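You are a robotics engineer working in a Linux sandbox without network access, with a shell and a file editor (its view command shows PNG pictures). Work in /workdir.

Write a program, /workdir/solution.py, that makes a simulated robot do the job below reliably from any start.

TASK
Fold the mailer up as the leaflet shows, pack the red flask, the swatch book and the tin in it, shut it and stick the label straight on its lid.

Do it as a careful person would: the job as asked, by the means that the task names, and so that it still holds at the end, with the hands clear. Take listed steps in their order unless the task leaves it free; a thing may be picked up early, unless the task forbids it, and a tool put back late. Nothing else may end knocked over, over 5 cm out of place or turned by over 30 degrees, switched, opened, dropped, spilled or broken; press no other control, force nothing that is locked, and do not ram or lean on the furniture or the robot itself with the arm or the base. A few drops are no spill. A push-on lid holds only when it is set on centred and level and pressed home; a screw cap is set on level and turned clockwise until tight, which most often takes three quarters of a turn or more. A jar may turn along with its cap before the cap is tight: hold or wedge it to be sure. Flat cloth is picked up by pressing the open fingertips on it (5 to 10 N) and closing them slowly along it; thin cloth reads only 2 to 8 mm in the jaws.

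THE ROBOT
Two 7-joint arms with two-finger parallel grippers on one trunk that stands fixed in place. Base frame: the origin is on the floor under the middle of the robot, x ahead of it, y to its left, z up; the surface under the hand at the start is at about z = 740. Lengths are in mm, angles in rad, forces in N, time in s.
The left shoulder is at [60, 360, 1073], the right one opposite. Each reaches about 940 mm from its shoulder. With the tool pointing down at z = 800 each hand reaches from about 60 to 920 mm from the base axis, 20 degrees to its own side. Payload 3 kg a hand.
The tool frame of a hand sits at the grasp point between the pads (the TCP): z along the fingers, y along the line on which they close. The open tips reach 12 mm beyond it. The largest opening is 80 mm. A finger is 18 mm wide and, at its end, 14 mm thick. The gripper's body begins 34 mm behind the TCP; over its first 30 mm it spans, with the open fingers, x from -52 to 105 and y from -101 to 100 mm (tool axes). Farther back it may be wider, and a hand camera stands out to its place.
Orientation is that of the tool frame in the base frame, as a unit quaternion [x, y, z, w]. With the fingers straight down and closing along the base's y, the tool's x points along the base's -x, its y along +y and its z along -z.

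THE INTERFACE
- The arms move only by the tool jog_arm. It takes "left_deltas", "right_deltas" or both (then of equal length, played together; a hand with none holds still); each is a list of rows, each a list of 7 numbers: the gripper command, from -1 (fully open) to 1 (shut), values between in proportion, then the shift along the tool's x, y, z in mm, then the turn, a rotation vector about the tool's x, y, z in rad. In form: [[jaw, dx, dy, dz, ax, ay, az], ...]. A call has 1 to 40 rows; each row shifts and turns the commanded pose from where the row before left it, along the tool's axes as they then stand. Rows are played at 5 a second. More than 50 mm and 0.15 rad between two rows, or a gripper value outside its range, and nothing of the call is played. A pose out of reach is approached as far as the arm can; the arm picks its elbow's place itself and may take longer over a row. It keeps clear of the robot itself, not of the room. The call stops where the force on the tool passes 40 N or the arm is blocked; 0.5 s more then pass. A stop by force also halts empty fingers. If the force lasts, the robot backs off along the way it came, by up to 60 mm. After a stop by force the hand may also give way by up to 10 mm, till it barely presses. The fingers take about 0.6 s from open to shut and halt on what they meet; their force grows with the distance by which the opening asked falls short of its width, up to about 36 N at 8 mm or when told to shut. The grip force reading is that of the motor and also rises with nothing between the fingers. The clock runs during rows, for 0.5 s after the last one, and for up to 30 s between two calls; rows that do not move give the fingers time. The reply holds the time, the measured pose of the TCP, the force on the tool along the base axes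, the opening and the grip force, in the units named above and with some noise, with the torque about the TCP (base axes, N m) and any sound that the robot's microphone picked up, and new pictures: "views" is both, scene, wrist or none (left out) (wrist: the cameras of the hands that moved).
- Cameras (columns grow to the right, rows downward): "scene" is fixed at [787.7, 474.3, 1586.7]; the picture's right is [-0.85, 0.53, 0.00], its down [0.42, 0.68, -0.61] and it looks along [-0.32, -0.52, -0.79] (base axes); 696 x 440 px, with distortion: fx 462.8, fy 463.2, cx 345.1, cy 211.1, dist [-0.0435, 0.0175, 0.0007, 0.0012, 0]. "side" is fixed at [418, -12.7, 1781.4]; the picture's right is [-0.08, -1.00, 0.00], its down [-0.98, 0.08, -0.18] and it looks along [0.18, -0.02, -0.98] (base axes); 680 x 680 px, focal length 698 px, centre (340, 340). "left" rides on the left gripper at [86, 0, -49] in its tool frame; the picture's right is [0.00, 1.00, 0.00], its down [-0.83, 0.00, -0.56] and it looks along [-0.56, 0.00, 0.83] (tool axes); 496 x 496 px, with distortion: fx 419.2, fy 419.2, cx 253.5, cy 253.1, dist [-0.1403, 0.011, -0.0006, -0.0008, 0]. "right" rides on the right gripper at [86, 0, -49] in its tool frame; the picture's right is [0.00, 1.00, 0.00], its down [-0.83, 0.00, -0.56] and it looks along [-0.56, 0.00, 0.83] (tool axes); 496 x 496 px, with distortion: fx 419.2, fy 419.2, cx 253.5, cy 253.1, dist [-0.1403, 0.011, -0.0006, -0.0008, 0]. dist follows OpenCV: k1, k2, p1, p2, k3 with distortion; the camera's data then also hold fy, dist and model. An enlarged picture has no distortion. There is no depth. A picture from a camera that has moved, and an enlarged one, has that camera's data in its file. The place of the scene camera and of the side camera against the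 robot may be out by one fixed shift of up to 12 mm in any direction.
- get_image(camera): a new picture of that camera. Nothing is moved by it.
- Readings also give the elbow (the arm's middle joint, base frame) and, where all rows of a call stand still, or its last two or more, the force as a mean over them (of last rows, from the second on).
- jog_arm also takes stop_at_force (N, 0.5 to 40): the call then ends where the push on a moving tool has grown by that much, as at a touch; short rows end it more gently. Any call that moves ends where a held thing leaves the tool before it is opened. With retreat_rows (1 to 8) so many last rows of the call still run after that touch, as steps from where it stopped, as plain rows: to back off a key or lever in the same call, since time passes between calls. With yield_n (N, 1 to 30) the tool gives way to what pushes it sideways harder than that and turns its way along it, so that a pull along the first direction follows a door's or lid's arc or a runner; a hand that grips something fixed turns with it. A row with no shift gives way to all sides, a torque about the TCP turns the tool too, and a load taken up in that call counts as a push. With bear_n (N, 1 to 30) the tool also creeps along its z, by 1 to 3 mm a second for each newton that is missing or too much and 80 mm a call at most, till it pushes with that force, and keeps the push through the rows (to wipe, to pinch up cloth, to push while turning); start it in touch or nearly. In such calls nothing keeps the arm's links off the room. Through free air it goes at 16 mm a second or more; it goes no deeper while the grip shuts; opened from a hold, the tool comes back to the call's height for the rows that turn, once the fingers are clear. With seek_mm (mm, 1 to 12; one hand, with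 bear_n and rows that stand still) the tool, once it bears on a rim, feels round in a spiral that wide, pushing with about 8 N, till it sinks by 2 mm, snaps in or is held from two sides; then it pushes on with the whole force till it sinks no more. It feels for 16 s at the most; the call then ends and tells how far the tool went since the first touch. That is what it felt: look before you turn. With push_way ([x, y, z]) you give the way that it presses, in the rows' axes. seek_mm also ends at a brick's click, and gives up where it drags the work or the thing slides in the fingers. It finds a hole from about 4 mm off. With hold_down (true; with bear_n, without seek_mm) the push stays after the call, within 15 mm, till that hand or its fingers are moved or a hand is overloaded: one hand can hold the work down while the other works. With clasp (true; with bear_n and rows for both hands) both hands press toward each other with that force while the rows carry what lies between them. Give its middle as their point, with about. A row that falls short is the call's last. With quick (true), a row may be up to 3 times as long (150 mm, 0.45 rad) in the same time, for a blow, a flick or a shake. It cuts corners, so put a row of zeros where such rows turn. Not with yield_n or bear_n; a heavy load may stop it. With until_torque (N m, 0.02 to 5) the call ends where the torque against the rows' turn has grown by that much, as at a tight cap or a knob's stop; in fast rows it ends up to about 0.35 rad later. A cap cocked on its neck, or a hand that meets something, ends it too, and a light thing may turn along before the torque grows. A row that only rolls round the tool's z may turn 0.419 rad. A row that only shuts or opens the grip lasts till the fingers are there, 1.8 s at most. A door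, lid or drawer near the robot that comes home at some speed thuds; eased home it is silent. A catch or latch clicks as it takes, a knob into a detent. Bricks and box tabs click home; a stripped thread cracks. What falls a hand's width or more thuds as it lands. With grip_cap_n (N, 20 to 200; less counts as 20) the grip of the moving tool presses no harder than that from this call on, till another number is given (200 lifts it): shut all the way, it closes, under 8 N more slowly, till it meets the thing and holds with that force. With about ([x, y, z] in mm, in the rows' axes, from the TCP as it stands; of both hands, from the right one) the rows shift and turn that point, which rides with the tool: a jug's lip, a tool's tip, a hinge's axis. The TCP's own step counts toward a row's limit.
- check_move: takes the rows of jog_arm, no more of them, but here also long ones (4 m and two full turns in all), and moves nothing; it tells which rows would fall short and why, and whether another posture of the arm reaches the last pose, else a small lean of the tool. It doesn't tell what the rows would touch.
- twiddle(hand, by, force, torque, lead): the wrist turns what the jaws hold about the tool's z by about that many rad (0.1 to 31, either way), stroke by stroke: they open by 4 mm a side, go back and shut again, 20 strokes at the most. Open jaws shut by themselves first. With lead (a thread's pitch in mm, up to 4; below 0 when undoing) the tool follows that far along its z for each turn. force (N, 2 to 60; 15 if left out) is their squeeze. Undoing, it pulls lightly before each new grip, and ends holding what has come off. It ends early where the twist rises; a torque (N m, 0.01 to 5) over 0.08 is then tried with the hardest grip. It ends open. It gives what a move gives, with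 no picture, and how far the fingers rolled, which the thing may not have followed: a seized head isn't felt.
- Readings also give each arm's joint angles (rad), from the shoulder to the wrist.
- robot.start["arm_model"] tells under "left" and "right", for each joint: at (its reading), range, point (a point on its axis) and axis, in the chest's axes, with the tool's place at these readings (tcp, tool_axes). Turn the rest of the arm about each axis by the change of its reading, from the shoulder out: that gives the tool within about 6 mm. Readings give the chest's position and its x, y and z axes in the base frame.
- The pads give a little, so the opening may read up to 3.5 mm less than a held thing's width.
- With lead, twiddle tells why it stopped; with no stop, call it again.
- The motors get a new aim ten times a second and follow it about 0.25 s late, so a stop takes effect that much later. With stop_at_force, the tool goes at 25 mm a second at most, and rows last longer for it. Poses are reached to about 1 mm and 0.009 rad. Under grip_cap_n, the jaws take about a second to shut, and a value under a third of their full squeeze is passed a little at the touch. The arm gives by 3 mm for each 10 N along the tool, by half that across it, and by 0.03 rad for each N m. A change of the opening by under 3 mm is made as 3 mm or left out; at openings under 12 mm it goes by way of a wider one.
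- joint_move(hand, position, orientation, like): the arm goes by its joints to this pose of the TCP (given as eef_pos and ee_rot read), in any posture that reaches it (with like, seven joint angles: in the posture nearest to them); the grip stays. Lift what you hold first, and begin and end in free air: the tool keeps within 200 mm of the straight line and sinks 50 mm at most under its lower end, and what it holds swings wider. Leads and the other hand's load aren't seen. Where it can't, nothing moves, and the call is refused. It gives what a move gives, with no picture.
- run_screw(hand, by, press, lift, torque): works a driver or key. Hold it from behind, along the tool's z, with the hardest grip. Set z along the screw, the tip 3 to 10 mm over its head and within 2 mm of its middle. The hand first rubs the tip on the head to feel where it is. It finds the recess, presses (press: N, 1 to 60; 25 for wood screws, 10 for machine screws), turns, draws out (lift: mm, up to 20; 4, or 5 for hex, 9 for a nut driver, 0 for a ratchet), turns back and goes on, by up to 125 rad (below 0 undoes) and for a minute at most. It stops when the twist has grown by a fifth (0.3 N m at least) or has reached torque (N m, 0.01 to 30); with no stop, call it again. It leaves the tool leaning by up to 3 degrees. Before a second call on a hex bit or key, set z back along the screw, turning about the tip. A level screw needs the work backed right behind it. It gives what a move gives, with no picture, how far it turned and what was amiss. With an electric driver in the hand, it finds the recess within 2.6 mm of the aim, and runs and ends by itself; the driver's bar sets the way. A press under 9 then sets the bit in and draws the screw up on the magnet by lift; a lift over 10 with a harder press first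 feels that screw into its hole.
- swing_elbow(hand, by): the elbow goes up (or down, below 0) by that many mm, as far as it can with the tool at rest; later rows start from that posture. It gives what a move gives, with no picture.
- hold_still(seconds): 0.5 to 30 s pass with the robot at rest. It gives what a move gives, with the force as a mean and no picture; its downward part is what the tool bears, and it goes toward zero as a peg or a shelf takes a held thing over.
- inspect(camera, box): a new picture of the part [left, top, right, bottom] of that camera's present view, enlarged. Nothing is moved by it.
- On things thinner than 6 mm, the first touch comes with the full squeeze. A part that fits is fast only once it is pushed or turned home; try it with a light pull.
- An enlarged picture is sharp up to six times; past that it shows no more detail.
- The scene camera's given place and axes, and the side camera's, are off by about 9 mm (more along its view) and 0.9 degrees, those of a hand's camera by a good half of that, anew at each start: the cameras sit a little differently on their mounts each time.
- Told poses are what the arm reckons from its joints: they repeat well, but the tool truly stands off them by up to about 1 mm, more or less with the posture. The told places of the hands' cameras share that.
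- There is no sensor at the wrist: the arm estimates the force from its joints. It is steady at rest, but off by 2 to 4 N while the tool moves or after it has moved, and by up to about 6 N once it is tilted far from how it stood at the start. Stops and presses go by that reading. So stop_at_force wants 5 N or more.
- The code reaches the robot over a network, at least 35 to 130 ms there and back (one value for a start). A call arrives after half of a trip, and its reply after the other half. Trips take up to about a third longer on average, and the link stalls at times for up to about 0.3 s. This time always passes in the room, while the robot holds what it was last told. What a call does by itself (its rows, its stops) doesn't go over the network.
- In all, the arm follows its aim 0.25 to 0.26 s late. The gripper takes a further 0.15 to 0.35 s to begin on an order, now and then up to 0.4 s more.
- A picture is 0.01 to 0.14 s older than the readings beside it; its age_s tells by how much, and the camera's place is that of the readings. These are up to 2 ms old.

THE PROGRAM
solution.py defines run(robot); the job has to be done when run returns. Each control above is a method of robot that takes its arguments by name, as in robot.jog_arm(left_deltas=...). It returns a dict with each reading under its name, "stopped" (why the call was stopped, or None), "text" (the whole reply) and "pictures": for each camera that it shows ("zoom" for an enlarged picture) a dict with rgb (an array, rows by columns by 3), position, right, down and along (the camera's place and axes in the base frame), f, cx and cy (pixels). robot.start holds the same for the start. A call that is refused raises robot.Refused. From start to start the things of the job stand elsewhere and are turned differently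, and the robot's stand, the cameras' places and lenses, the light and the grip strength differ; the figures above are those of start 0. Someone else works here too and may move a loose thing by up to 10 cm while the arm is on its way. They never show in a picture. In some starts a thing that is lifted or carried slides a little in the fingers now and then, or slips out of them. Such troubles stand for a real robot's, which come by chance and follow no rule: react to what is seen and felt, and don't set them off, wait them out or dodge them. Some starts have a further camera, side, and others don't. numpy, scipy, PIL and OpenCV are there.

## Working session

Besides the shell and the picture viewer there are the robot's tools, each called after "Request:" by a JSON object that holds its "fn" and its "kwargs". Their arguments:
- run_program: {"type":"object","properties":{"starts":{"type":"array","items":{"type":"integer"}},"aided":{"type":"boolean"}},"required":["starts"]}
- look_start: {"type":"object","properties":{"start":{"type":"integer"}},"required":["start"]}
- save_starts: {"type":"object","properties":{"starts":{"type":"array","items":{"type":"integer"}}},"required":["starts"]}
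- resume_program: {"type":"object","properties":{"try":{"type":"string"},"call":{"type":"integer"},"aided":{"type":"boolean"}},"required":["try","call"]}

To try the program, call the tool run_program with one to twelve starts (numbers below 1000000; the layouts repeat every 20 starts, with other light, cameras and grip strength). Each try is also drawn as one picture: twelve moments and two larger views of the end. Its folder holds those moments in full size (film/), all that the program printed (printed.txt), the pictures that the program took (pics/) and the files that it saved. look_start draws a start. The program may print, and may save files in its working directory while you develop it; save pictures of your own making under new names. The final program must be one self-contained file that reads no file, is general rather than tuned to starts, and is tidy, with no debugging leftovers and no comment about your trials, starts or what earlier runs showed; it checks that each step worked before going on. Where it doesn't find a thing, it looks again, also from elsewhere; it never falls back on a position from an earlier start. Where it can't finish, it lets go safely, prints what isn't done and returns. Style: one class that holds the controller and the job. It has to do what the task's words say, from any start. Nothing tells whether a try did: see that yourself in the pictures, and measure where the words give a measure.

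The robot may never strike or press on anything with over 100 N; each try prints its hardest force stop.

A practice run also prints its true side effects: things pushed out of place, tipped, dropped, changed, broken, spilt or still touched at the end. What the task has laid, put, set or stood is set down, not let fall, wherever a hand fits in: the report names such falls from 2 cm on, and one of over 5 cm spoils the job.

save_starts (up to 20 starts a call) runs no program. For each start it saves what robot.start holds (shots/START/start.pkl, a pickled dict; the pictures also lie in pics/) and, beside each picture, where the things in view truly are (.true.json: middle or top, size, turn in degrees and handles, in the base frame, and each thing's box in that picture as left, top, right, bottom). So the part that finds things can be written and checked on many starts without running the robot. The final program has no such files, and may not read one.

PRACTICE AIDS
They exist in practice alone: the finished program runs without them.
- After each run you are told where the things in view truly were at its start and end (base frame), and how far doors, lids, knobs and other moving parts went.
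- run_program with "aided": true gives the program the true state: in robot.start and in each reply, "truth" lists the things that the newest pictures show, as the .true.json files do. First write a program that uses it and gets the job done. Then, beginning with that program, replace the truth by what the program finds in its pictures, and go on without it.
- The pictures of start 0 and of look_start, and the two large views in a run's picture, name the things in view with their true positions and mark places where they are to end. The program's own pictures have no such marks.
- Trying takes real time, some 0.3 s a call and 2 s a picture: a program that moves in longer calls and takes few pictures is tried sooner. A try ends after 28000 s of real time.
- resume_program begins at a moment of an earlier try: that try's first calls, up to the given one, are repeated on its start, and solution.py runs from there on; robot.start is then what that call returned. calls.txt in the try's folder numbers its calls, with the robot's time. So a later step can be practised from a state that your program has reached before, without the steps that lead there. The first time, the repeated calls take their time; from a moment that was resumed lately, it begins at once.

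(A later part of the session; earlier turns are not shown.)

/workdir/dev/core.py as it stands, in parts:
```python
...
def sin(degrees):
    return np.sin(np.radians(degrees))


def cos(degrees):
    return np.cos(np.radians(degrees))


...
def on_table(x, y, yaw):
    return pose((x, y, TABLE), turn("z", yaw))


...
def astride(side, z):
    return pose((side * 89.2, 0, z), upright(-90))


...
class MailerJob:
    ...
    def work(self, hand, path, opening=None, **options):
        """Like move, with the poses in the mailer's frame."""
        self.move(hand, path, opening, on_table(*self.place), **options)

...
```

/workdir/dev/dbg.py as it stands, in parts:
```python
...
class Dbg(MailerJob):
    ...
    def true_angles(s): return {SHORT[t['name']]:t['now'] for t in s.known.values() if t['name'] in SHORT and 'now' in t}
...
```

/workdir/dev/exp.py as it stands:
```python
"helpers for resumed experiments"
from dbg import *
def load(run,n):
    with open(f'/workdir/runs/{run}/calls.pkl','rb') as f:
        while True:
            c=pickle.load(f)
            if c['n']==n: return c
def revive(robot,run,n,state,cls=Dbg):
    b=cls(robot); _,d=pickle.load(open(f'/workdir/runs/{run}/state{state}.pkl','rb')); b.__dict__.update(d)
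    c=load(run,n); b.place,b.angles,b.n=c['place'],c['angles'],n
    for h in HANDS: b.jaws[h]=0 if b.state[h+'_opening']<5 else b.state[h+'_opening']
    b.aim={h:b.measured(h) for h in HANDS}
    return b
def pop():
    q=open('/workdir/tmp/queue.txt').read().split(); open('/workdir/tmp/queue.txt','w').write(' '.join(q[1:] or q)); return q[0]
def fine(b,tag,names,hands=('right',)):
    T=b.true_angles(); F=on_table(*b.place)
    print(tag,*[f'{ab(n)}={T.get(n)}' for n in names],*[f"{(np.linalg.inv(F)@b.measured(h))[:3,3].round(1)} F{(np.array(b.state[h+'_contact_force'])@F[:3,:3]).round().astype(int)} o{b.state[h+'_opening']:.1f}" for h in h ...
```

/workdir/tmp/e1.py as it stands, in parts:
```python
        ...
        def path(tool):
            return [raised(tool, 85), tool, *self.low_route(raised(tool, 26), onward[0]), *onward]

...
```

```bash
cd /workdir; cat > tmp/lat.py <<'E'
import sys,pickle; sys.path.insert(0,'/workdir/dev')
from core import *
np.set_printoptions(precision=1,suppress=True,linewidth=200)
def calls(run):
    with open(f'/workdir/runs/{run}/calls.pkl','rb') as f:
        while True:
            try: yield pickle.load(f)
            except EOFError: return
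for run in sys.argv[1:]:
    print(run); k=0
    for c in calls(run):
        if c['fn']!='latch': continue
        h='right' if 'right_deltas' in c['args'] else 'left'; T=c['true']
        a,t,d=(T[f'{h} {n}'] for n in('wall','top','lining'))
        if t<59 or c['opening'][h]>13: continue
        x=93.25+55*cos(a)+7*cos(a+t)+55.5*cos(a+t+d); z=1.5+55*sin(a)+7*sin(a+t)+55.5*sin(a+t+d)
        m=c['known']['mailer']; F=on_table(*m['centre'][:2],m['yaw'])
        k+=1
        if k<int(__import__('os').environ.get('K',22)): print(' ',c['n'],h[0],a,t,d,'ba',T['back'],'fr',T['front'],'ears',T[h+' back ear'],T[h+' front ear'],'tab %.1f %.1f'%(x,z),'o',c['opening'][h],'cmd %.1f'%(40-40*c['args'][h+'_deltas'][-1][0]),(np.linalg.inv(F)@c['tools'][h])[:3,3],m['centre'][2],m.get('tilt'))
E
python tmp/lat.py 091_start0 091_start2; K=10 python tmp/lat.py 091_start1 091_start5
```

```text
091_start0
  214 r 90.5 59.8 119.6 ba 81.3 fr 87.4 ears 90.0 90.0 tab 86.6 4.5 o 9.0 cmd 7.5 [90.2  0.7 30.8] 742.0 0
  215 r 90.4 60.5 119.0 ba 81.7 fr 87.4 ears 90.0 90.0 tab 86.7 4.4 o 9.0 cmd 7.5 [90.   1.  26.8] 742.0 0
  216 r 90.3 63.9 115.8 ba 82.1 fr 87.3 ears 89.8 89.8 tab 86.7 4.0 o 9.3 cmd 7.5 [90.   1.2 26.4] 742.0 0
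  217 r 90.2 65.2 114.6 ba 82.3 fr 87.3 ears 89.7 89.7 tab 86.7 3.9 o 9.3 cmd 7.5 [89.8  1.2 26.2] 742.0 0
  218 r 90.1 65.9 113.9 ba 82.4 fr 87.3 ears 89.7 89.7 tab 86.7 3.8 o 9.3 cmd 7.5 [89.8  1.2 26.2] 742.0 0
  219 r 90.1 67.1 112.8 ba 82.4 fr 87.3 ears 89.6 89.6 tab 86.7 3.7 o 9.3 cmd 7.5 [89.8  1.3 26.1] 742.0 0
  220 r 90.0 68.2 111.7 ba 82.5 fr 87.3 ears 89.6 89.6 tab 86.7 3.6 o 9.3 cmd 7.5 [89.7  1.3 26. ] 742.0 0
  221 r 90.0 69.6 110.4 ba 82.6 fr 87.3 ears 89.6 89.6 tab 86.7 3.4 o 9.3 cmd 7.5 [89.7  1.3 25.8] 742.0 0
  222 r 89.9 70.9 109.2 ba 82.7 fr 87.3 ears 89.5 89.6 tab 86.7 3.3 o 9.3 cmd 7.5 [89.7  1.3 25.7] 742.0 0
  223 r 89.9 72.4 107.8 ba 82.9 fr 87.3 ears 89.5 89.5 tab 86.8 3.1 o 9.3 cmd 7.5 [89.9  1.4 25.7] 742.0 0
  224 r 89.9 74.2 106.0 ba 83.0 fr 87.3 ears 89.5 89.5 tab 86.7 2.9 o 9.3 cmd 7.5 [89.8  1.4 25.5] 742.0 0
  225 r 89.7 77.0 103.3 ba 83.2 fr 87.4 ears 89.5 89.5 tab 86.7 2.6 o 9.3 cmd 7.5 [89.8  1.4 25.2] 742.0 0
  226 r 89.6 80.3 100.1 ba 83.4 fr 87.4 ears 89.5 89.5 tab 86.7 2.2 o 9.6 cmd 7.5 [89.7  1.5 24.9] 742.0 0
  227 r 89.6 80.3 100.0 ba 87.6 fr 88.1 ears 89.5 89.5 tab 86.6 2.2 o 9.3 cmd 7.5 [90.   0.6 28.6] 744.0 1
  272 l 89.2 72.9 99.6 ba 88.0 fr 88.0 ears 89.4 89.4 tab 79.3 3.7 o 13.0 cmd 11.0 [-88.8   1.4  38.7] 741.0 0
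  273 l 89.5 70.7 104.0 ba 88.0 fr 88.0 ears 89.5 89.5 tab 81.5 3.7 o 11.5 cmd 8.0 [-89.8   1.2  38.5] 741.0 0
  274 l 90.4 68.6 107.6 ba 88.0 fr 88.0 ears 90.0 90.0 tab 83.0 3.6 o 10.8 cmd 7.5 [-88.7   1.4  38. ] 742.0 0
  275 l 90.4 68.8 108.6 ba 88.0 fr 87.9 ears 90.0 90.0 tab 84.2 3.5 o 10.5 cmd 7.5 [-89.    1.8  36.3] 741.0 0
  276 l 90.4 68.8 108.8 ba 88.0 fr 87.9 ears 90.0 90.0 tab 84.4 3.5 o 10.5 cmd 7.5 [-89.    2.1  33.8] 741.0 0
  277 l 90.3 80.1 100.3 ba 88.0 fr 88.1 ears 89.8 89.8 tab 86.7 2.2 o 9.3 cmd 7.5 [-89.7   3.4  28.7] 741.0 0
  278 l 90.0 80.1 100.3 ba 88.0 fr 88.8 ears 89.6 89.6 tab 86.7 2.2 o 9.3 cmd 7.5 [-89.5   1.9  29.6] 742.0 1
091_start2
  245 r 90.4 60.3 119.2 ba 81.4 fr 87.2 ears 90.0 90.0 tab 86.7 4.4 o 9.1 cmd 7.5 [90.5  1.2 30.1] 742.0 0
  246 r 90.4 60.8 118.8 ba 81.7 fr 87.2 ears 90.0 90.0 tab 86.7 4.4 o 9.1 cmd 7.5 [90.4  1.4 27. ] 742.0 0
  247 r 90.3 63.5 116.2 ba 82.1 fr 87.2 ears 89.8 89.8 tab 86.7 4.1 o 9.1 cmd 7.5 [90.4  1.6 26.7] 742.0 0
  248 r 90.2 64.8 115.0 ba 82.3 fr 87.2 ears 89.8 89.7 tab 86.7 4.0 o 9.1 cmd 7.5 [90.3  1.7 26.6] 742.0 0
  249 r 90.2 65.7 114.1 ba 82.3 fr 87.2 ears 89.7 89.7 tab 86.7 3.9 o 9.1 cmd 7.5 [90.3  1.7 26.5] 742.0 0
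  250 r 90.1 66.4 113.5 ba 82.4 fr 87.2 ears 89.7 89.7 tab 86.7 3.8 o 9.1 cmd 7.5 [90.4  1.7 26.4] 742.0 0
  251 r 90.1 66.9 113.0 ba 82.4 fr 87.2 ears 89.6 89.6 tab 86.7 3.7 o 9.1 cmd 7.5 [90.4  1.7 26.4] 742.0 0
  252 r 90.1 67.5 112.4 ba 82.5 fr 87.2 ears 89.6 89.6 tab 86.7 3.7 o 9.1 cmd 7.5 [90.4  1.8 26.3] 742.0 0
  253 r 90.1 68.0 112.0 ba 82.5 fr 87.2 ears 89.6 89.6 tab 86.8 3.6 o 9.4 cmd 7.5 [90.3  1.8 26.3] 742.0 0
  254 r 90.0 68.5 111.5 ba 82.6 fr 87.2 ears 89.6 89.6 tab 86.7 3.6 o 9.4 cmd 7.5 [90.3  1.8 26.2] 742.0 0
  255 r 90.0 69.0 111.0 ba 82.6 fr 87.2 ears 89.6 89.6 tab 86.7 3.5 o 9.4 cmd 7.5 [90.3  1.8 26.2] 742.0 0
  256 r 90.0 69.6 110.4 ba 82.7 fr 87.2 ears 89.6 89.6 tab 86.7 3.4 o 9.4 cmd 7.5 [90.3  1.8 26.1] 742.0 0
  257 r 90.0 70.3 109.7 ba 82.7 fr 87.2 ears 89.6 89.6 tab 86.7 3.4 o 9.4 cmd 7.5 [90.2  1.9 26. ] 742.0 0
  258 r 90.0 70.9 109.1 ba 82.8 fr 87.2 ears 89.6 89.6 tab 86.6 3.3 o 9.4 cmd 7.5 [90.2  1.9 26. ] 742.0 0
  259 r 89.9 71.0 109.1 ba 82.8 fr 87.3 ears 89.5 89.5 tab 86.7 3.3 o 9.4 cmd 7.5 [90.7  2.3 27.7] 743.0 0
  267 r 90.2 60.0 116.6 ba 82.0 fr 87.3 ears 89.7 89.7 tab 83.9 4.6 o 10.8 cmd 11.0 [89.7  1.4 32.9] 742.0 0
  268 r 90.4 60.6 119.0 ba 82.0 fr 87.4 ears 90.0 90.0 tab 86.7 4.4 o 9.8 cmd 8.0 [90.4  1.  33. ] 742.0 0
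  269 r 90.4 61.0 118.5 ba 82.0 fr 87.4 ears 90.0 90.0 tab 86.6 4.3 o 9.1 cmd 7.5 [90.3  1.5 32.5] 742.0 0
  270 r 90.3 63.0 116.7 ba 82.2 fr 87.4 ears 89.8 89.8 tab 86.7 4.1 o 9.1 cmd 7.5 [90.6  2.2 26.7] 742.0 0
  271 r 90.1 68.3 111.6 ba 82.5 fr 87.2 ears 89.6 89.6 tab 86.6 3.6 o 9.4 cmd 7.5 [90.7  0.8 26.2] 742.0 0
  272 r 90.0 70.7 109.4 ba 82.7 fr 87.2 ears 89.5 89.6 tab 86.7 3.3 o 9.4 cmd 7.5 [90.7  0.9 26. ] 742.0 0
091_start1
  233 r 90.4 59.7 119.7 ba 81.3 fr 87.5 ears 89.9 89.9 tab 86.6 4.5 o 9.1 cmd 7.5 [90.4  1.5 31.9] 741.0 0
  234 r 90.4 60.9 118.7 ba 81.6 fr 87.5 ears 90.0 90.0 tab 86.7 4.4 o 9.1 cmd 7.5 [90.   2.2 28.9] 741.0 0
  235 r 90.4 61.6 118.0 ba 81.9 fr 87.5 ears 89.9 89.9 tab 86.7 4.3 o 9.1 cmd 7.5 [91.   2.5 26.1] 742.0 0
  236 r 90.3 63.4 116.3 ba 82.2 fr 87.4 ears 89.8 89.8 tab 86.7 4.1 o 9.1 cmd 7.5 [90.9  2.6 25.9] 742.0 0
  237 r 90.2 64.5 115.3 ba 82.3 fr 87.4 ears 89.7 89.7 tab 86.7 4.0 o 9.1 cmd 7.5 [91.1  0.  25.7] 742.0 0
  238 r 90.2 65.3 114.6 ba 82.3 fr 87.4 ears 89.7 89.7 tab 86.8 3.9 o 9.1 cmd 7.5 [91.1  0.1 25.7] 742.0 0
  239 r 90.1 65.9 114.0 ba 82.4 fr 87.4 ears 89.7 89.7 tab 86.8 3.8 o 9.1 cmd 7.5 [91.1  0.1 25.6] 742.0 0
  240 r 90.1 66.3 113.6 ba 82.4 fr 87.3 ears 89.7 89.7 tab 86.7 3.8 o 9.1 cmd 7.5 [91.   0.2 25.6] 742.0 0
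  241 r 90.1 66.7 113.2 ba 82.4 fr 87.3 ears 89.6 89.6 tab 86.7 3.8 o 9.1 cmd 7.5 [91.   0.4 25.6] 742.0 0
091_start5
  232 r 90.4 60.1 119.4 ba 81.5 fr 87.2 ears 90.0 90.0 tab 86.7 4.4 o 9.0 cmd 7.5 [90.3  1.  33.2] 742.0 0
  233 r 90.4 61.1 118.5 ba 81.7 fr 87.2 ears 90.0 90.0 tab 86.7 4.3 o 9.0 cmd 7.5 [90.2  1.3 30.3] 742.0 0
  234 r 90.4 61.5 118.1 ba 81.9 fr 87.2 ears 90.0 89.9 tab 86.7 4.3 o 9.0 cmd 7.5 [90.2 -0.1 27.5] 742.0 0
  235 r 90.4 62.8 116.9 ba 82.1 fr 87.2 ears 90.0 90.0 tab 86.7 4.2 o 9.0 cmd 7.5 [90.4  0.2 26.5] 742.0 0
  236 r 90.4 64.5 115.3 ba 82.3 fr 87.2 ears 89.9 89.8 tab 86.7 4.0 o 9.0 cmd 7.5 [90.3  0.3 26.3] 742.0 0
  237 r 90.3 65.2 114.7 ba 82.3 fr 87.2 ears 89.9 89.8 tab 86.8 3.9 o 9.0 cmd 7.5 [90.3  0.4 26.3] 742.0 0
  238 r 90.3 65.6 114.2 ba 82.4 fr 87.2 ears 89.8 89.8 tab 86.7 3.9 o 9.2 cmd 7.5 [90.5 -0.5 26.2] 742.0 0
  239 r 90.3 65.9 114.0 ba 82.4 fr 87.2 ears 89.8 89.8 tab 86.8 3.8 o 9.2 cmd 7.5 [90.4 -0.5 26.2] 742.0 0
  240 r 90.3 66.1 113.7 ba 82.4 fr 87.2 ears 89.8 89.8 tab 86.6 3.8 o 9.2 cmd 7.5 [90.4 -0.5 26.2] 742.0 0
```

```bash
cd /workdir; K=60 python tmp/lat.py 094_start19 | sed -n '12,60p' | cut -d' ' -f3,5-7,15-21 | tr '\n' ';' | cut -c1-2400; cat > solution.py <<'E'
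import sys; sys.path.insert(0,'/workdir/dev')
from exp import *
def run(robot):
    v=pop(); print('variant',v); w=float(v[1:])
    b=revive(robot,'094_start19',272,4); b.holder='left'
    N=['right wall','right top','right lining','back','right back ear']
    def f(t):
        T=b.true_angles(); a,c,d=(T[n] for n in N[:3])
        x=93.25+55*cos(a)+7*cos(a+c)+55.5*cos(a+c+d); z=1.5+55*sin(a)+7*sin(a+c)+55.5*sin(a+c+d)
        fine(b,f"{t} tab {x:.1f} {z:.1f} g{b.state['right_finger_force']:.0f}",N[1:2])
    b.work('right',astride(1,30),14,wait=3); f('open')
    if v[0]=='A':
        b.work('right',astride(1,30),w,wait=6); f('shut')
        for z in (25,22,19,16):
            b.work('right',astride(1,z),mm=1,wait=2); f(z)
            if b.clicked or b.state['right_contact_force'][2]>32: break
    if v[0]=='F':
        b.work('right',astride(1,30),10.5,wait=3); f('shut')
        b.work('right',astride(1,19),mm=1.5,wait=2); f('press')
        b.work('right',astride(1,w),mm=1.5,wait=2); f('ease')
        for k in range(3):
            b.work('right',astride(1,w),7.5,wait=6); f('squeeze')
            if b.clicked: break
            b.work('right',astride(1,w),11,wait=5); f('release')
            if b.clicked: break
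E
echo "A9.4 F23" > tmp/queue.txt
```

```text
277 90.5 69.2 108.2 tab 84.2 3.5 o 12.1 cmd 11.5;278 90.4 69.0 108.6 tab 84.4 3.5 o 10.6 cmd 7.5;279 90.1 69.2 109.0 tab 85.0 3.5 o 10.1 cmd 7.5;280 90.1 69.3 109.1 tab 85.1 3.5 o 10.1 cmd 7.5;281 90.0 69.3 109.2 tab 85.2 3.5 o 9.9 cmd 7.5;282 89.8 66.7 109.9 tab 83.5 3.9 o 12.3 cmd 11.5;283 89.8 69.8 108.1 tab 84.7 3.5 o 10.6 cmd 7.5;284 89.8 69.7 108.4 tab 84.9 3.5 o 10.3 cmd 7.5;285 89.8 69.7 108.6 tab 85.0 3.5 o 10.3 cmd 7.5;286 89.8 69.6 108.8 tab 85.1 3.5 o 10.1 cmd 7.5;287 89.8 66.4 110.3 tab 83.6 3.9 o 12.3 cmd 11.5;288 89.7 69.9 107.7 tab 84.4 3.5 o 10.8 cmd 7.5;289 89.8 69.8 108.0 tab 84.6 3.5 o 10.6 cmd 7.5;290 90.0 69.3 110.8 tab 86.8 3.5 o 9.2 cmd 7.5;299 90.4 59.7 119.8 tab 86.7 4.5 o 9.5 cmd 8.0;300 90.4 60.4 119.1 tab 86.7 4.4 o 8.8 cmd 7.5;301 90.4 61.1 118.5 tab 86.7 4.3 o 8.8 cmd 7.5;302 90.4 61.8 117.8 tab 86.7 4.3 o 9.0 cmd 7.5;303 90.4 62.6 117.0 tab 86.6 4.2 o 9.0 cmd 7.5;304 90.3 63.5 116.2 tab 86.7 4.1 o 9.0 cmd 7.5;305 90.2 69.3 107.9 tab 84.0 3.5 o 11.7 cmd 11.5;306 89.9 69.7 107.7 tab 84.2 3.5 o 11.0 cmd 7.5;307 89.8 69.7 108.0 tab 84.5 3.5 o 10.8 cmd 7.5;308 89.8 69.7 108.2 tab 84.7 3.5 o 10.6 cmd 7.5;309 89.8 69.7 108.4 tab 84.9 3.5 o 10.6 cmd 7.5;310 90.4 64.5 112.1 tab 83.6 4.0 o 12.3 cmd 11.5;311 89.9 69.6 107.8 tab 84.2 3.5 o 11.0 cmd 7.5;312 89.8 69.7 108.0 tab 84.5 3.5 o 10.8 cmd 7.5;313 89.8 69.8 108.2 tab 84.8 3.5 o 10.6 cmd 7.5;314 89.8 69.8 108.3 tab 84.8 3.5 o 10.3 cmd 7.5;315 90.4 83.1 97.3 tab 86.7 1.8 o 12.3 cmd 11.5;316 89.5 83.1 96.1 tab 85.5 1.9 o 12.3 cmd 11.5;
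```

Request:
{"fn": "resume_program", "kwargs": {"try": "094_start19", "call": 272, "aided": true}}

```text
start 19: the program ran to its end; ended at 576 s after 6 calls; force stops 0; side effects: proof box front is still touched; proof box right side is still touched; proof box right roll is still touched; picture: runs/098_start19/film.png
truly, at the start (base frame, mm): mailer middle [490.0, -49.0, 741.0], turned -105.0 degrees; red flask middle [392.0, 253.0, 749.0], turned 32.0 degrees; mailer inside top [494.0, -50.0, 743.0], turned -105.0 degrees; swatch book middle [707.0, 218.0, 748.0], turned 13.0 degrees; tin middle [562.0, 371.0, 749.0], turned 67.0 degrees; label middle [512.0, -343.0, 815.0], turned -105.0 degrees; mailer right lid wing middle [627.0, -190.0, 741.0], turned to 0.0 degrees (shut 90.0, open 0.0); mailer right back ear middle [541.0, -181.0, 741.0], turned to 0.0 degrees (shut 90.0, open 0.0); mailer lid middle [651.0, -91.0, 741.0], turned to -0.0 degrees (shut 90.0, open 0.0); mailer back wall middle [572.0, -70.0, 741.0], turned to -0.0 degrees (shut 90.0, open 0.0); mailer tuck flap middle [727.0, -110.0, 741.0], turned to -0.0 degrees (shut 90.0, open 0.0); mailer right outer wall middle [460.0, -166.0, 741.0], turned to -0.0 degrees (shut 90.0, open 0.0); mailer right wall top middle [452.0, -196.0, 741.0], turned to 0.0 degrees (shut 90.0, open 0.0); mailer left lid wing middle [678.0, 8.0, 741.0], turned to 0.0 degrees (shut 90.0, open 0.0); mailer right inner wall middle [444.0, -225.0, 741.0], turned to 0.0 degrees (shut 90.0, open 0.0); label feeder middle [555.0, -355.0, 777.0], turned -105.0 degrees
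truly, at the end (base frame, mm): mailer middle [585.0, 108.0, 742.0], turned -80.0 degrees; red flask middle [392.0, 253.0, 749.0], turned 32.0 degrees; mailer inside top [589.0, 109.0, 743.0], turned -80.0 degrees; swatch book middle [707.0, 218.0, 748.0], turned 13.0 degrees; tin middle [562.0, 371.0, 749.0], turned 67.0 degrees; label middle [512.0, -343.0, 815.0], turned -105.0 degrees; mailer right outer wall middle [602.0, 16.0, 769.0], turned to 90.2 degrees (shut 90.0, open 0.0); mailer right inner wall middle [600.0, 23.0, 771.0], turned to 99.7 degrees (shut 90.0, open 0.0); mailer right wall top middle [601.0, 20.0, 797.0], turned to 79.4 degrees (shut 90.0, open 0.0); mailer right front ear middle [569.0, 13.0, 769.0], turned to 89.7 degrees (shut 90.0, open 0.0); mailer right back ear middle [635.0, 25.0, 770.0], turned to 89.8 degrees (shut 90.0, open 0.0); mailer left front ear middle [536.0, 195.0, 769.0], turned to 78.4 degrees (shut 90.0, open 0.0); mailer front wall middle [528.0, 98.0, 769.0], turned to 87.3 degrees (shut 90.0, open 0.0); mailer left outer wall middle [564.0, 227.0, 742.0], turned to 0.5 degrees (shut 90.0, open 0.0); mailer left back ear middle [603.0, 206.0, 771.0], turned to 82.1 degrees (shut 90.0, open 0.0); mailer back wall middle [644.0, 118.0, 769.0], turned to 83.2 degrees (shut 90.0, open 0.0)
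truly, parts that move: mailer right lid wing turns from 90 (shut) to 0 (open) degrees: 0 at the start, 0 to 0.1 on the way, 0.1 at the end; mailer right back ear turns from 90 (shut) to 0 (open) degrees: 0 at the start, 0 to 90 on the way, 89.8 at the end; mailer lid turns from 90 (shut) to 0 (open) degrees: -0 at the start, -0 to -0 on the way, -0 at the end; mailer back wall turns from 90 (shut) to 0 (open) degrees: -0 at the start, -0 to 83.2 on the way, 83.2 at the end; mailer tuck flap turns from 90 (shut) to 0 (open) degrees: -0 at the start, -0 to -0 on the way, -0 at the end; mailer right outer wall turns from 90 (shut) to 0 (open) degrees: -0 at the start, -0 to 90.5 on the way, 90.2 at the end; mailer right wall top turns from 90 (shut) to 0 (open) degrees: 0 at the start, 0 to 79.4 on the way, 79.4 at the end; mailer left lid wing turns from 90 (shut) to 0 (open) degrees: 0 at the start, 0 to 0 on the way, 0 at the end
variant A9.4
open tab 80.3 5.3 g2 rt=56.9 [88.3 -0.3 27.4] F[-1  0  8] o14.3 
shut tab 86.6 4.4 g14 rt=60.7 [89.6 -0.  26.9] F[1 3 6] o9.0 
25 tab 86.1 4.0 g4 rt=64.5 [89.4  0.2 26.4] F[ 3 -1 16] o9.7 
22 tab 85.8 3.7 g6 rt=67.5 [89.2  0.6 26. ] F[ 4 -4 22] o9.9 
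19 tab 85.6 3.3 g7 rt=70.9 [89.   0.8 25.6] F[ 4 -6 26] o10.3 
16 tab 85.5 2.3 g9 rt=79.2 [88.9  1.  24.9] F[ 5 -8 31] o10.8
```

Request:
{"fn": "resume_program", "kwargs": {"try": "094_start19", "call": 272, "aided": true}}

```text
start 19: the program ran to its end; ended at 586 s after 10 calls; force stops 0; side effects: proof box front is still touched; proof box right inner is still touched; proof box right roll is still touched; picture: runs/099_start19/film.png
truly, at the start (base frame, mm): mailer middle [490.0, -49.0, 741.0], turned -105.0 degrees; red flask middle [392.0, 253.0, 749.0], turned 32.0 degrees; mailer inside top [494.0, -50.0, 743.0], turned -105.0 degrees; swatch book middle [707.0, 218.0, 748.0], turned 13.0 degrees; tin middle [562.0, 371.0, 749.0], turned 67.0 degrees; label middle [512.0, -343.0, 815.0], turned -105.0 degrees; mailer right lid wing middle [627.0, -190.0, 741.0], turned to 0.0 degrees (shut 90.0, open 0.0); mailer right back ear middle [541.0, -181.0, 741.0], turned to 0.0 degrees (shut 90.0, open 0.0); mailer lid middle [651.0, -91.0, 741.0], turned to -0.0 degrees (shut 90.0, open 0.0); mailer back wall middle [572.0, -70.0, 741.0], turned to -0.0 degrees (shut 90.0, open 0.0); mailer tuck flap middle [727.0, -110.0, 741.0], turned to -0.0 degrees (shut 90.0, open 0.0); mailer right outer wall middle [460.0, -166.0, 741.0], turned to -0.0 degrees (shut 90.0, open 0.0); mailer right wall top middle [452.0, -196.0, 741.0], turned to 0.0 degrees (shut 90.0, open 0.0); mailer left lid wing middle [678.0, 8.0, 741.0], turned to 0.0 degrees (shut 90.0, open 0.0); mailer right inner wall middle [444.0, -225.0, 741.0], turned to 0.0 degrees (shut 90.0, open 0.0); label feeder middle [555.0, -355.0, 777.0], turned -105.0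 degrees
truly, at the end (base frame, mm): mailer middle [585.0, 107.0, 741.0], turned -80.0 degrees; red flask middle [392.0, 253.0, 749.0], turned 32.0 degrees; mailer inside top [589.0, 107.0, 743.0], turned -80.0 degrees; swatch book middle [707.0, 218.0, 748.0], turned 13.0 degrees; tin middle [562.0, 371.0, 749.0], turned 67.0 degrees; label middle [512.0, -343.0, 815.0], turned -105.0 degrees; mailer right outer wall middle [601.0, 15.0, 769.0], turned to 90.1 degrees (shut 90.0, open 0.0); mailer right inner wall middle [600.0, 22.0, 772.0], turned to 114.2 degrees (shut 90.0, open 0.0); mailer right wall top middle [600.0, 18.0, 798.0], turned to 63.9 degrees (shut 90.0, open 0.0); mailer right front ear middle [568.0, 12.0, 769.0], turned to 89.6 degrees (shut 90.0, open 0.0); mailer right back ear middle [635.0, 24.0, 771.0], turned to 89.6 degrees (shut 90.0, open 0.0); mailer left front ear middle [536.0, 195.0, 769.0], turned to 78.4 degrees (shut 90.0, open 0.0); mailer front wall middle [528.0, 97.0, 769.0], turned to 87.5 degrees (shut 90.0, open 0.0); mailer left outer wall middle [565.0, 226.0, 742.0], turned to 0.4 degrees (shut 90.0, open 0.0); mailer left back ear middle [604.0, 205.0, 771.0], turned to 82.1 degrees (shut 90.0, open 0.0); mailer back wall middle [644.0, 117.0, 769.0], turned to 82.6 degrees (shut 90.0, open 0.0)
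truly, parts that move: mailer right lid wing turns from 90 (shut) to 0 (open) degrees: 0 at the start, 0 to 0.1 on the way, 0.1 at the end; mailer right back ear turns from 90 (shut) to 0 (open) degrees: 0 at the start, 0 to 90 on the way, 89.6 at the end; mailer lid turns from 90 (shut) to 0 (open) degrees: -0 at the start, -0 to -0 on the way, -0 at the end; mailer back wall turns from 90 (shut) to 0 (open) degrees: -0 at the start, -0 to 82.7 on the way, 82.6 at the end; mailer tuck flap turns from 90 (shut) to 0 (open) degrees: -0 at the start, -0 to -0 on the way, -0 at the end; mailer right outer wall turns from 90 (shut) to 0 (open) degrees: -0 at the start, -0 to 90.5 on the way, 90.1 at the end; mailer right wall top turns from 90 (shut) to 0 (open) degrees: 0 at the start, 0 to 69.1 on the way, 63.9 at the end; mailer left lid wing turns from 90 (shut) to 0 (open) degrees: 0 at the start, 0 to 0 on the way, 0 at the end
variant F23
open tab 80.3 5.3 g2 rt=56.9 [88.3 -0.3 27.4] F[-1  0  8] o14.3 
shut tab 86.6 4.4 g10 rt=60.7 [89.9 -0.7 26.9] F[1 3 6] o9.0 
press tab 84.6 3.5 g4 rt=68.8 [88.9  0.1 25.8] F[ 4 -6 26] o11.0 
ease tab 84.5 3.5 g3 rt=68.8 [88.9  0.2 25.8] F[ 3 -4 20] o11.0 
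squeeze tab 85.3 3.5 g18 rt=69.1 [89.3  0.3 25.8] F[ 4 -4 20] o9.9 
release tab 86.7 3.8 g9 rt=66.7 [90.3  0.6 26.2] F[-2  1  1] o9.2 
squeeze tab 86.7 3.8 g9 rt=66.5 [90.3  0.4 26.2] F[-1  1 -2] o9.2 
release tab 86.7 4.0 g7 rt=64.2 [90.5  0.2 26.5] F[0 0 3] o9.2 
squeeze tab 86.7 4.0 g7 rt=64.2 [90.5  0.2 26.5] F[0 0 3] o9.2 
release tab 85.1 4.1 g0 rt=63.9 [90.4  0.2 26.4] F[-1  1  3] o11.4
```

```bash
cd /workdir; dev/T 091 0 195 214 rwa,rt,rl,ba | grep -E "latch|raise" | sed 's/l:\[[^|]*o[0-9] r:/r:/' | cut -c1-110; dev/T 091 0 255 280 lwa,lt,ll,ba | grep -E "latch|raise" | sed 's/ r:\[[^]]*\] F\[[^]]*\] o[0-9]//' | cut -c1-110;  grep -h "truly, parts" -r runs/091_start0/*.txt | head -1 | cut -c1-300
```

```text
[198] raise_side:1572 l:[-54 -57 37] F[0 -1 -1] o2 rwa=59 ba=75 joi gap 265
[199] raise_side:1572 r:[243 -1 142] F[0 -1 1] o0 rwa=59 ba=75 g 232
[200] raise_side:1573 r:[223 -1 41] F[-1 -1 0] o0 rwa=29 ba=75 g 208
[201] raise_side:1575 r:[145 -1 99] F[1 -2 0] o0 rt=6 rl=6 rwa=64 ba=75 g 164
[202] raise_side:1577 r:[116 0 90] F[0 -1 3] o56 rt=19 rl=13 rwa=90 ba=75 g 136
[203] raise_side:1578 r:[97 0 72] F[1 -1 1] o56 rt=52 rl=13 rwa=90 ba=75 g 115
[204] raise_side:1579 r:[81 0 69] F[1 -2 2] o56 rt=65 rl=13 rwa=90 ba=75 g 98
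[205] latch:1594 r:[79 0 57] F[-1 -4 4] o47 rt=63 rl=39 rwa=88 ba=76 g 89
[206] latch:1594 r:[77 0 50] F[0 0 3] o43 rt=56 rl=65 rwa=90 ba=76 g 65
[207] latch:1594 r:[78 0 45] F[1 -1 6] o34 rt=49 rl=92 rwa=90 ba=76 g 51
[208] latch:1594 r:[81 0 42] F[-1 0 13] o29 rt=45 rl=104 rwa=90 ba=77 g 50
[209] latch:1594 r:[83 0 41] F[-2 -3 12] o25 rt=45 rl=110 rwa=89 ba=77 g 54
[210] latch:1594 r:[85 0 40] F[-2 -3 12] o20 rt=45 rl=114 rwa=90 ba=78 g 59
[211] latch:1594 r:[88 0 38] F[-5 -1 10] o16 rt=49 rl=117 rwa=90 ba=79 g 66
[212] latch:1594 r:[90 0 37] F[-3 -1 8] o11 rt=52 rl=122 rwa=90 ba=80 g 70
[213] latch:1595 r:[89 1 37] F[1 -2 14] o10 rt=55 rl=122 rwa=90 ba=81 g 66
[214] latch:1599 r:[90 1 31] F[2 -1 9] o9 rt=60 rl=120 rwa=90 ba=81 g 66
[259] raise_side:1572 ba=88 joi gap 227
[260] raise_side:1572 l:[-242 -1 142] F[-1 0 0] o0 ba=88 g 198
[261] raise_side:1573 l:[-225 0 39] F[0 -1 1] o0 ba=88 lwa=28 g 211
[262] raise_side:1575 l:[-145 0 99] F[0 1 -1] o0 ba=88 lwa=66 lt=6 ll=5 g 166
[263] raise_side:1577 l:[-116 0 90] F[-1 -1 3] o56 ba=88 lwa=90 lt=20 ll=13 g 138
[264] raise_side:1578 l:[-97 0 73] F[-1 -1 0] o56 ba=88 lwa=90 lt=52 ll=13 g 117
[265] raise_side:1579 l:[-81 0 69] F[-2 0 1] o56 ba=88 lwa=90 lt=69 ll=10 g 100
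[266] latch:1594 l:[-80 0 57] F[0 0 1] o50 ba=88 lwa=88 lt=90 ll=10 g 90
[267] latch:1594 l:[-78 0 50] F[-3 -3 4] o42 ba=88 lwa=89 lt=98 ll=19 g 67
[268] latch:1594 l:[-80 0 44] F[0 -1 3] o33 ba=88 lwa=90 lt=99 ll=40 g 54
[269] latch:1594 l:[-83 1 39] F[-3 0 4] o28 ba=88 lwa=90 lt=98 ll=55 g 53
[270] latch:1594 l:[-85 0 38] F[0 0 6] o23 ba=88 lwa=90 lt=98 ll=60 g 57
[271] latch:1594 l:[-86 1 39] F[0 -2 13] o18 ba=88 lwa=90 lt=84 ll=80 g 64
[272] latch:1594 l:[-90 1 39] F[-3 -2 11] o13 ba=88 lwa=89 lt=73 ll=100 g 71
[273] latch:1594 l:[-91 1 39] F[0 -1 9] o12 ba=88 lwa=90 lt=71 ll=104 g 73
[274] latch:1595 l:[-90 1 38] F[-3 -1 15] o11 ba=88 lwa=90 lt=69 ll=108 g 69
[275] latch:1599 l:[-90 1 36] F[-3 -1 18] o10 ba=88 lwa=90 lt=69 ll=109 g 68
[276] latch:1599 l:[-90 2 34] F[-4 -2 17] o10 ba=88 lwa=90 lt=69 ll=109 g 67
[277] latch:1599 l:[-90 2 29] F[-4 1 10] o9 ba=88 lwa=90 lt=80 ll=100 g 68
[278] latch:1600 l:[-91 0 30] F[-3 3 -1] o9 ba=88 lwa=90 lt=80 ll=100 g 69
[279] latch:1601 l:[-90 0 31] F[0 0 -1] o34 ba=88 lwa=90 lt=80 ll=99 g 67
```

```bash
cd /workdir; for s in 0 19 1; do dev/T 091 $s 0 140 ba,li,tu,fr | grep -E "fold_back" | tail -8 | cut -c1-150; done; dev/T 091 0 100 260 ba,li,rwa,rbe | grep -E "roll_over" | cut -c1-150; dev/T 091 0 0 100 fr | grep fold_front | tail -7 | cut -c1-150
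```

```text
[111] fold_back:1507 l:[0 251 120] F[0 0 2] o0 r:[0 -35 17] F[-3 -5 19] o80 ba=34 li=17 fr=70 g 287
[112] fold_back:1508 l:[0 252 38] F[0 -1 0] o0 r:[0 -35 17] F[-3 -4 18] o80 ba=34 li=17 fr=70 g 286
[113] fold_back:1509 l:[0 81 54] F[1 3 0] o0 r:[0 -35 17] F[-3 -4 18] o80 ba=79 li=22 fr=70 g 129
[114] fold_back:1510 l:[0 34 39] F[-7 8 18] o0 r:[0 -35 17] F[-2 -4 18] o80 ba=142 li=-29 fr=70 g 80
[115] fold_back:1511 l:[1 33 38] F[-5 6 15] o0 r:[0 -35 17] F[-2 -5 18] o80 ba=144 li=-34 fr=70 hol gap 79
[116] fold_back:1512 l:[0 232 68] F[0 0 0] o0 r:[0 -35 17] F[-2 -4 18] o80 ba=83 li=-12 fr=70 g 279
[117] fold_back:1513 l:[0 232 68] F[0 0 0] o0 r:[0 -36 30] F[-2 -1 0] o80 ba=83 li=-12 fr=70 g 276
[118] fold_back:1514 l:[0 233 68] F[-1 -1 -1] o0 r:[0 -60 120] F[-3 -1 -1] o80 ba=83 li=-12 fr=70 g 269
[112] fold_back:1507 l:[0 251 120] F[-3 0 2] o0 r:[1 -36 18] F[-2 -1 20] o80 li=17 ba=36 fr=71 g 271
[113] fold_back:1508 l:[0 252 38] F[-5 1 1] o0 r:[1 -36 18] F[-2 -1 21] o80 li=17 ba=36 fr=71 g 277
[114] fold_back:1509 l:[0 81 54] F[-4 2 1] o0 r:[1 -36 18] F[-2 0 20] o80 li=23 ba=78 fr=71 g 127
[115] fold_back:1510 l:[0 33 38] F[-9 10 20] o0 r:[1 -36 18] F[-1 -1 19] o80 li=-31 ba=143 fr=71 g 75
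[116] fold_back:1511 l:[1 32 37] F[-7 8 16] o0 r:[2 -36 18] F[-1 -2 20] o80 li=-35 ba=145 fr=71 hol gap 74
[117] fold_back:1512 l:[0 231 69] F[-4 0 1] o0 r:[2 -36 18] F[-2 -1 20] o80 li=-14 ba=83 fr=71 g 264
[118] fold_back:1513 l:[0 231 68] F[-4 0 1] o0 r:[0 -36 30] F[-1 3 -1] o80 li=-14 ba=83 fr=71 g 263
[119] fold_back:1514 l:[0 232 68] F[-4 0 1] o0 r:[0 -60 119] F[-1 1 -1] o80 li=-14 ba=83 fr=71 g 286
[111] fold_back:1507 l:[0 250 120] F[-1 1 0] o0 r:[0 -36 17] F[0 -3 22] o80 ba=35 li=16 fr=71 g 307
[112] fold_back:1508 l:[0 251 38] F[0 -1 2] o0 r:[0 -36 17] F[0 -2 21] o80 ba=35 li=16 fr=71 g 296
[113] fold_back:1509 l:[0 81 54] F[0 3 1] o0 r:[0 -36 17] F[0 -2 21] o80 ba=78 li=23 fr=71 g 130
[114] fold_back:1510 l:[0 32 38] F[-4 15 18] o0 r:[0 -36 17] F[0 -2 20] o80 ba=144 li=-33 fr=71 g 80
[115] fold_back:1511 l:[0 31 37] F[-2 10 16] o0 r:[0 -37 17] F[0 -4 21] o80 ba=146 li=-37 fr=71 hol gap 78
[116] fold_back:1512 l:[0 232 69] F[1 1 1] o0 r:[0 -36 17] F[0 -3 21] o80 ba=84 li=-16 fr=71 g 280
[117] fold_back:1513 l:[0 232 69] F[0 1 1] o0 r:[0 -36 30] F[0 1 -1] o80 ba=84 li=-16 fr=71 g 277
[118] fold_back:1514 l:[0 232 68] F[1 0 0] o0 r:[1 -60 120] F[0 1 0] o80 ba=84 li=-16 fr=71 g 294
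[192] roll_over:1565 l:[55 -58 150] F[0 2 2] o2 rbe=78 rwa=59 ba=75 li=-13 g 183
[193] roll_over:1567 l:[-54 -58 37] F[0 -1 2] o2 rbe=78 rwa=59 ba=75 li=-13 g 417
[253] roll_over:1565 r:[-53 -59 152] F[2 3 1] o2 rbe=90 rwa=90 ba=88 li=-13 g 175
[254] roll_over:1567 r:[55 -59 37] F[1 -3 3] o2 rbe=90 rwa=90 ba=88 li=-13 g 377
[50] fold_front:1415 l:[-28 -169 30] F[1 0 0] o80 r:[-29 51 18] F[3 6 16] o80 fr=17 g 137
[51] fold_front:1416 l:[-28 -162 21] F[0 -1 -1] o80 r:[-29 51 18] F[3 6 16] o80 fr=17 g 135
[52] fold_front:1417 l:[-28 -78 44] F[1 -3 7] o80 r:[-29 51 18] F[3 6 16] o80 fr=136 g 62
[53] fold_front:1418 l:[-28 -78 44] F[1 -3 6] o80 r:[-29 51 18] F[3 6 16] o80 fr=137 hol gap 62
[54] fold_front:1419 l:[-28 -193 84] F[1 0 1] o80 r:[-29 50 18] F[3 5 16] o80 fr=81 g 140
[55] fold_front:1420 l:[-29 -193 84] F[1 1 1] o80 r:[-28 45 21] F[1 1 -1] o80 fr=81 g 136
[56] fold_front:1421 l:[-29 -193 84] F[0 1 1] o80 r:[-28 46 70] F[2 0 0] o80 fr=81 g 154
```

```bash
cd /workdir; cat > tmp/hist.py <<'E'
import sys,pickle
run,names=sys.argv[1],sys.argv[2].split(',')
last=None;T=dict(l.split()[:2] for l in open(f'/workdir/runs/{run}/calls.txt') if l[0].isdigit())
with open(f'/workdir/runs/{run}/calls.pkl','rb') as f:
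    while True:
        try: c=pickle.load(f)
        except EOFError: break
        if not int(sys.argv[3])<=c['n']<=int(sys.argv[4]): continue
        v=[c['true'].get(n) for n in names]
        if last is None or max(abs(a-b) for a,b in zip(v,last))>=.5: print(c['n'],'t',T.get(str(c['n'])),c['fn'],*v,end='; '); last=v
print()
E
python tmp/hist.py 091_start0 back,lid 114 215; python tmp/hist.py 091_start1 back,lid 114 230;  python tmp/hist.py 091_start0 front 52 140; cat src/20_geom.py src/30_model.py | grep -vE '^\s*$' | grep -E '^def |"""'
```

```text
114 t 220.4 fold_back 142.3 -29.3; 115 t 232.9 fold_back 144.5 -33.6; 116 t 236.3 fold_back 83.2 -11.6; 132 t 264.4 take_hold 82.0 -11.6; 133 t 266.3 take_hold 79.1 -11.8; 134 t 271.1 bring 77.7 -11.8; 140 t 280.9 fold_ears 77.0 -11.8; 145 t 300.1 fold_ear 76.0 -11.8; 150 t 321.2 outlooks 79.7 -12.7; 169 t 356.4 take_hold 77.3 -12.8; 170 t 361.1 bring 76.3 -12.8; 174 t 368.0 outlooks 75.7 -12.7; 181 t 390.9 fold_ear 75.1 -12.7; 205 t 459.0 latch 75.7 -12.7; 207 t 462.1 latch 76.4 -12.7; 209 t 464.5 latch 77.3 -12.7; 210 t 465.6 latch 77.9 -12.7; 211 t 466.8 latch 78.6 -12.7; 212 t 468.3 latch 79.8 -12.7; 213 t 469.9 latch 80.7 -12.7; 214 t 472.2 latch 81.3 -12.7; 
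114 t 227.8 fold_back 144.1 -33.3; 115 t 240.4 fold_back 145.8 -36.8; 116 t 243.8 fold_back 83.8 -15.6; 132 t 276.8 take_hold 82.9 -15.6; 133 t 278.6 take_hold 80.0 -15.8; 134 t 285.4 bring 78.0 -15.8; 137 t 289.0 outlooks 77.5 -15.8; 141 t 296.6 fold_ears 77.0 -15.8; 150 t 335.1 outlooks 81.3 -15.8; 151 t 338.2 outlooks 80.3 -15.8; 187 t 403.3 take_hold 77.7 -15.9; 188 t 410.1 bring 76.8 -15.9; 192 t 416.2 outlooks 76.3 -15.9; 199 t 440.8 fold_ear 75.8 -15.9; 204 t 461.4 outlooks 76.9 -15.9; 209 t 471.0 park 76.3 -15.9; 223 t 508.8 latch 77.1 -15.9; 225 t 513.1 latch 78.1 -15.9; 226 t 514.7 latch 78.6 -15.9; 228 t 516.9 latch 79.2 -15.9; 229 t 519.5 latch 80.4 -15.9; 
52 t 98.5 fold_front 136.2; 53 t 107.1 fold_front 136.7; 54 t 109.5 fold_front 80.7; 71 t 141.0 take_hold 87.5; 72 t 147.7 bring 85.9; 73 t 148.9 bring 87.3; 74 t 150.9 let_go 80.7; 90 t 175.7 fold_back 73.8; 91 t 177.8 fold_back 70.3; 133 t 266.3 take_hold 87.3; 134 t 271.1 bring 86.0; 135 t 272.3 bring 87.3; 
def vec(*values):
def sin(degrees):
def cos(degrees):
def wrap(degrees):
def heading(v):
def spin(rotvec):
def rotvec(matrix):
def turn(axis, degrees):
def pose(point=(0, 0, 0), rotation=np.eye(3)):
def on_table(x, y, yaw):
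def raised(frame, height):
def apply(frame, points):
def upright(yaw, lean=0):
    """The tool pointing down with its camera toward yaw; a lean above 0 raises the camera."""
def viewpoint(target, yaw, slant, distance):
    """The tool pose whose camera looks at target from the side yaw, slant off the vertical."""
def between(start, end, part):
def ramp(keys, counts):
    """Steps from each tuple of numbers to the next; the first tuple itself is left out."""
def apart(start, end):
    """How far two poses are apart, in mm and in rad."""
def posed(frame, path):
    """A path of steps, each a pose or a pair of a pose and an opening, brought out of a frame."""
def only_pose(step):
def over(tool):
    """The pose raised to the travel height."""
def panel_frames(angles):
    """Where each panel is moved to, in the mailer's frame, by the creases' angles."""
def sample_panels():
    """The panels' corners and points along their edges: rows of panel, point and edge direction."""
def placed(samples, place, angles, along=0):
    """Samples of the panels in the base frame, moved by along in their edges' direction."""
def project(camera, points):
    """Pixels of points for a camera given as (pose, focal length)."""
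def fill_hull(mask, pixels, scale=1):
def silhouette(camera, place, angles, scale):
def pick_pixels(image, pixels, outside=0, how=cv2.INTER_LINEAR):
def seen_from_above(image, camera, frame, half_x, half_y, step, outside=0):
    """The picture laid on the plane of frame: rows along its x, columns along its y."""
```

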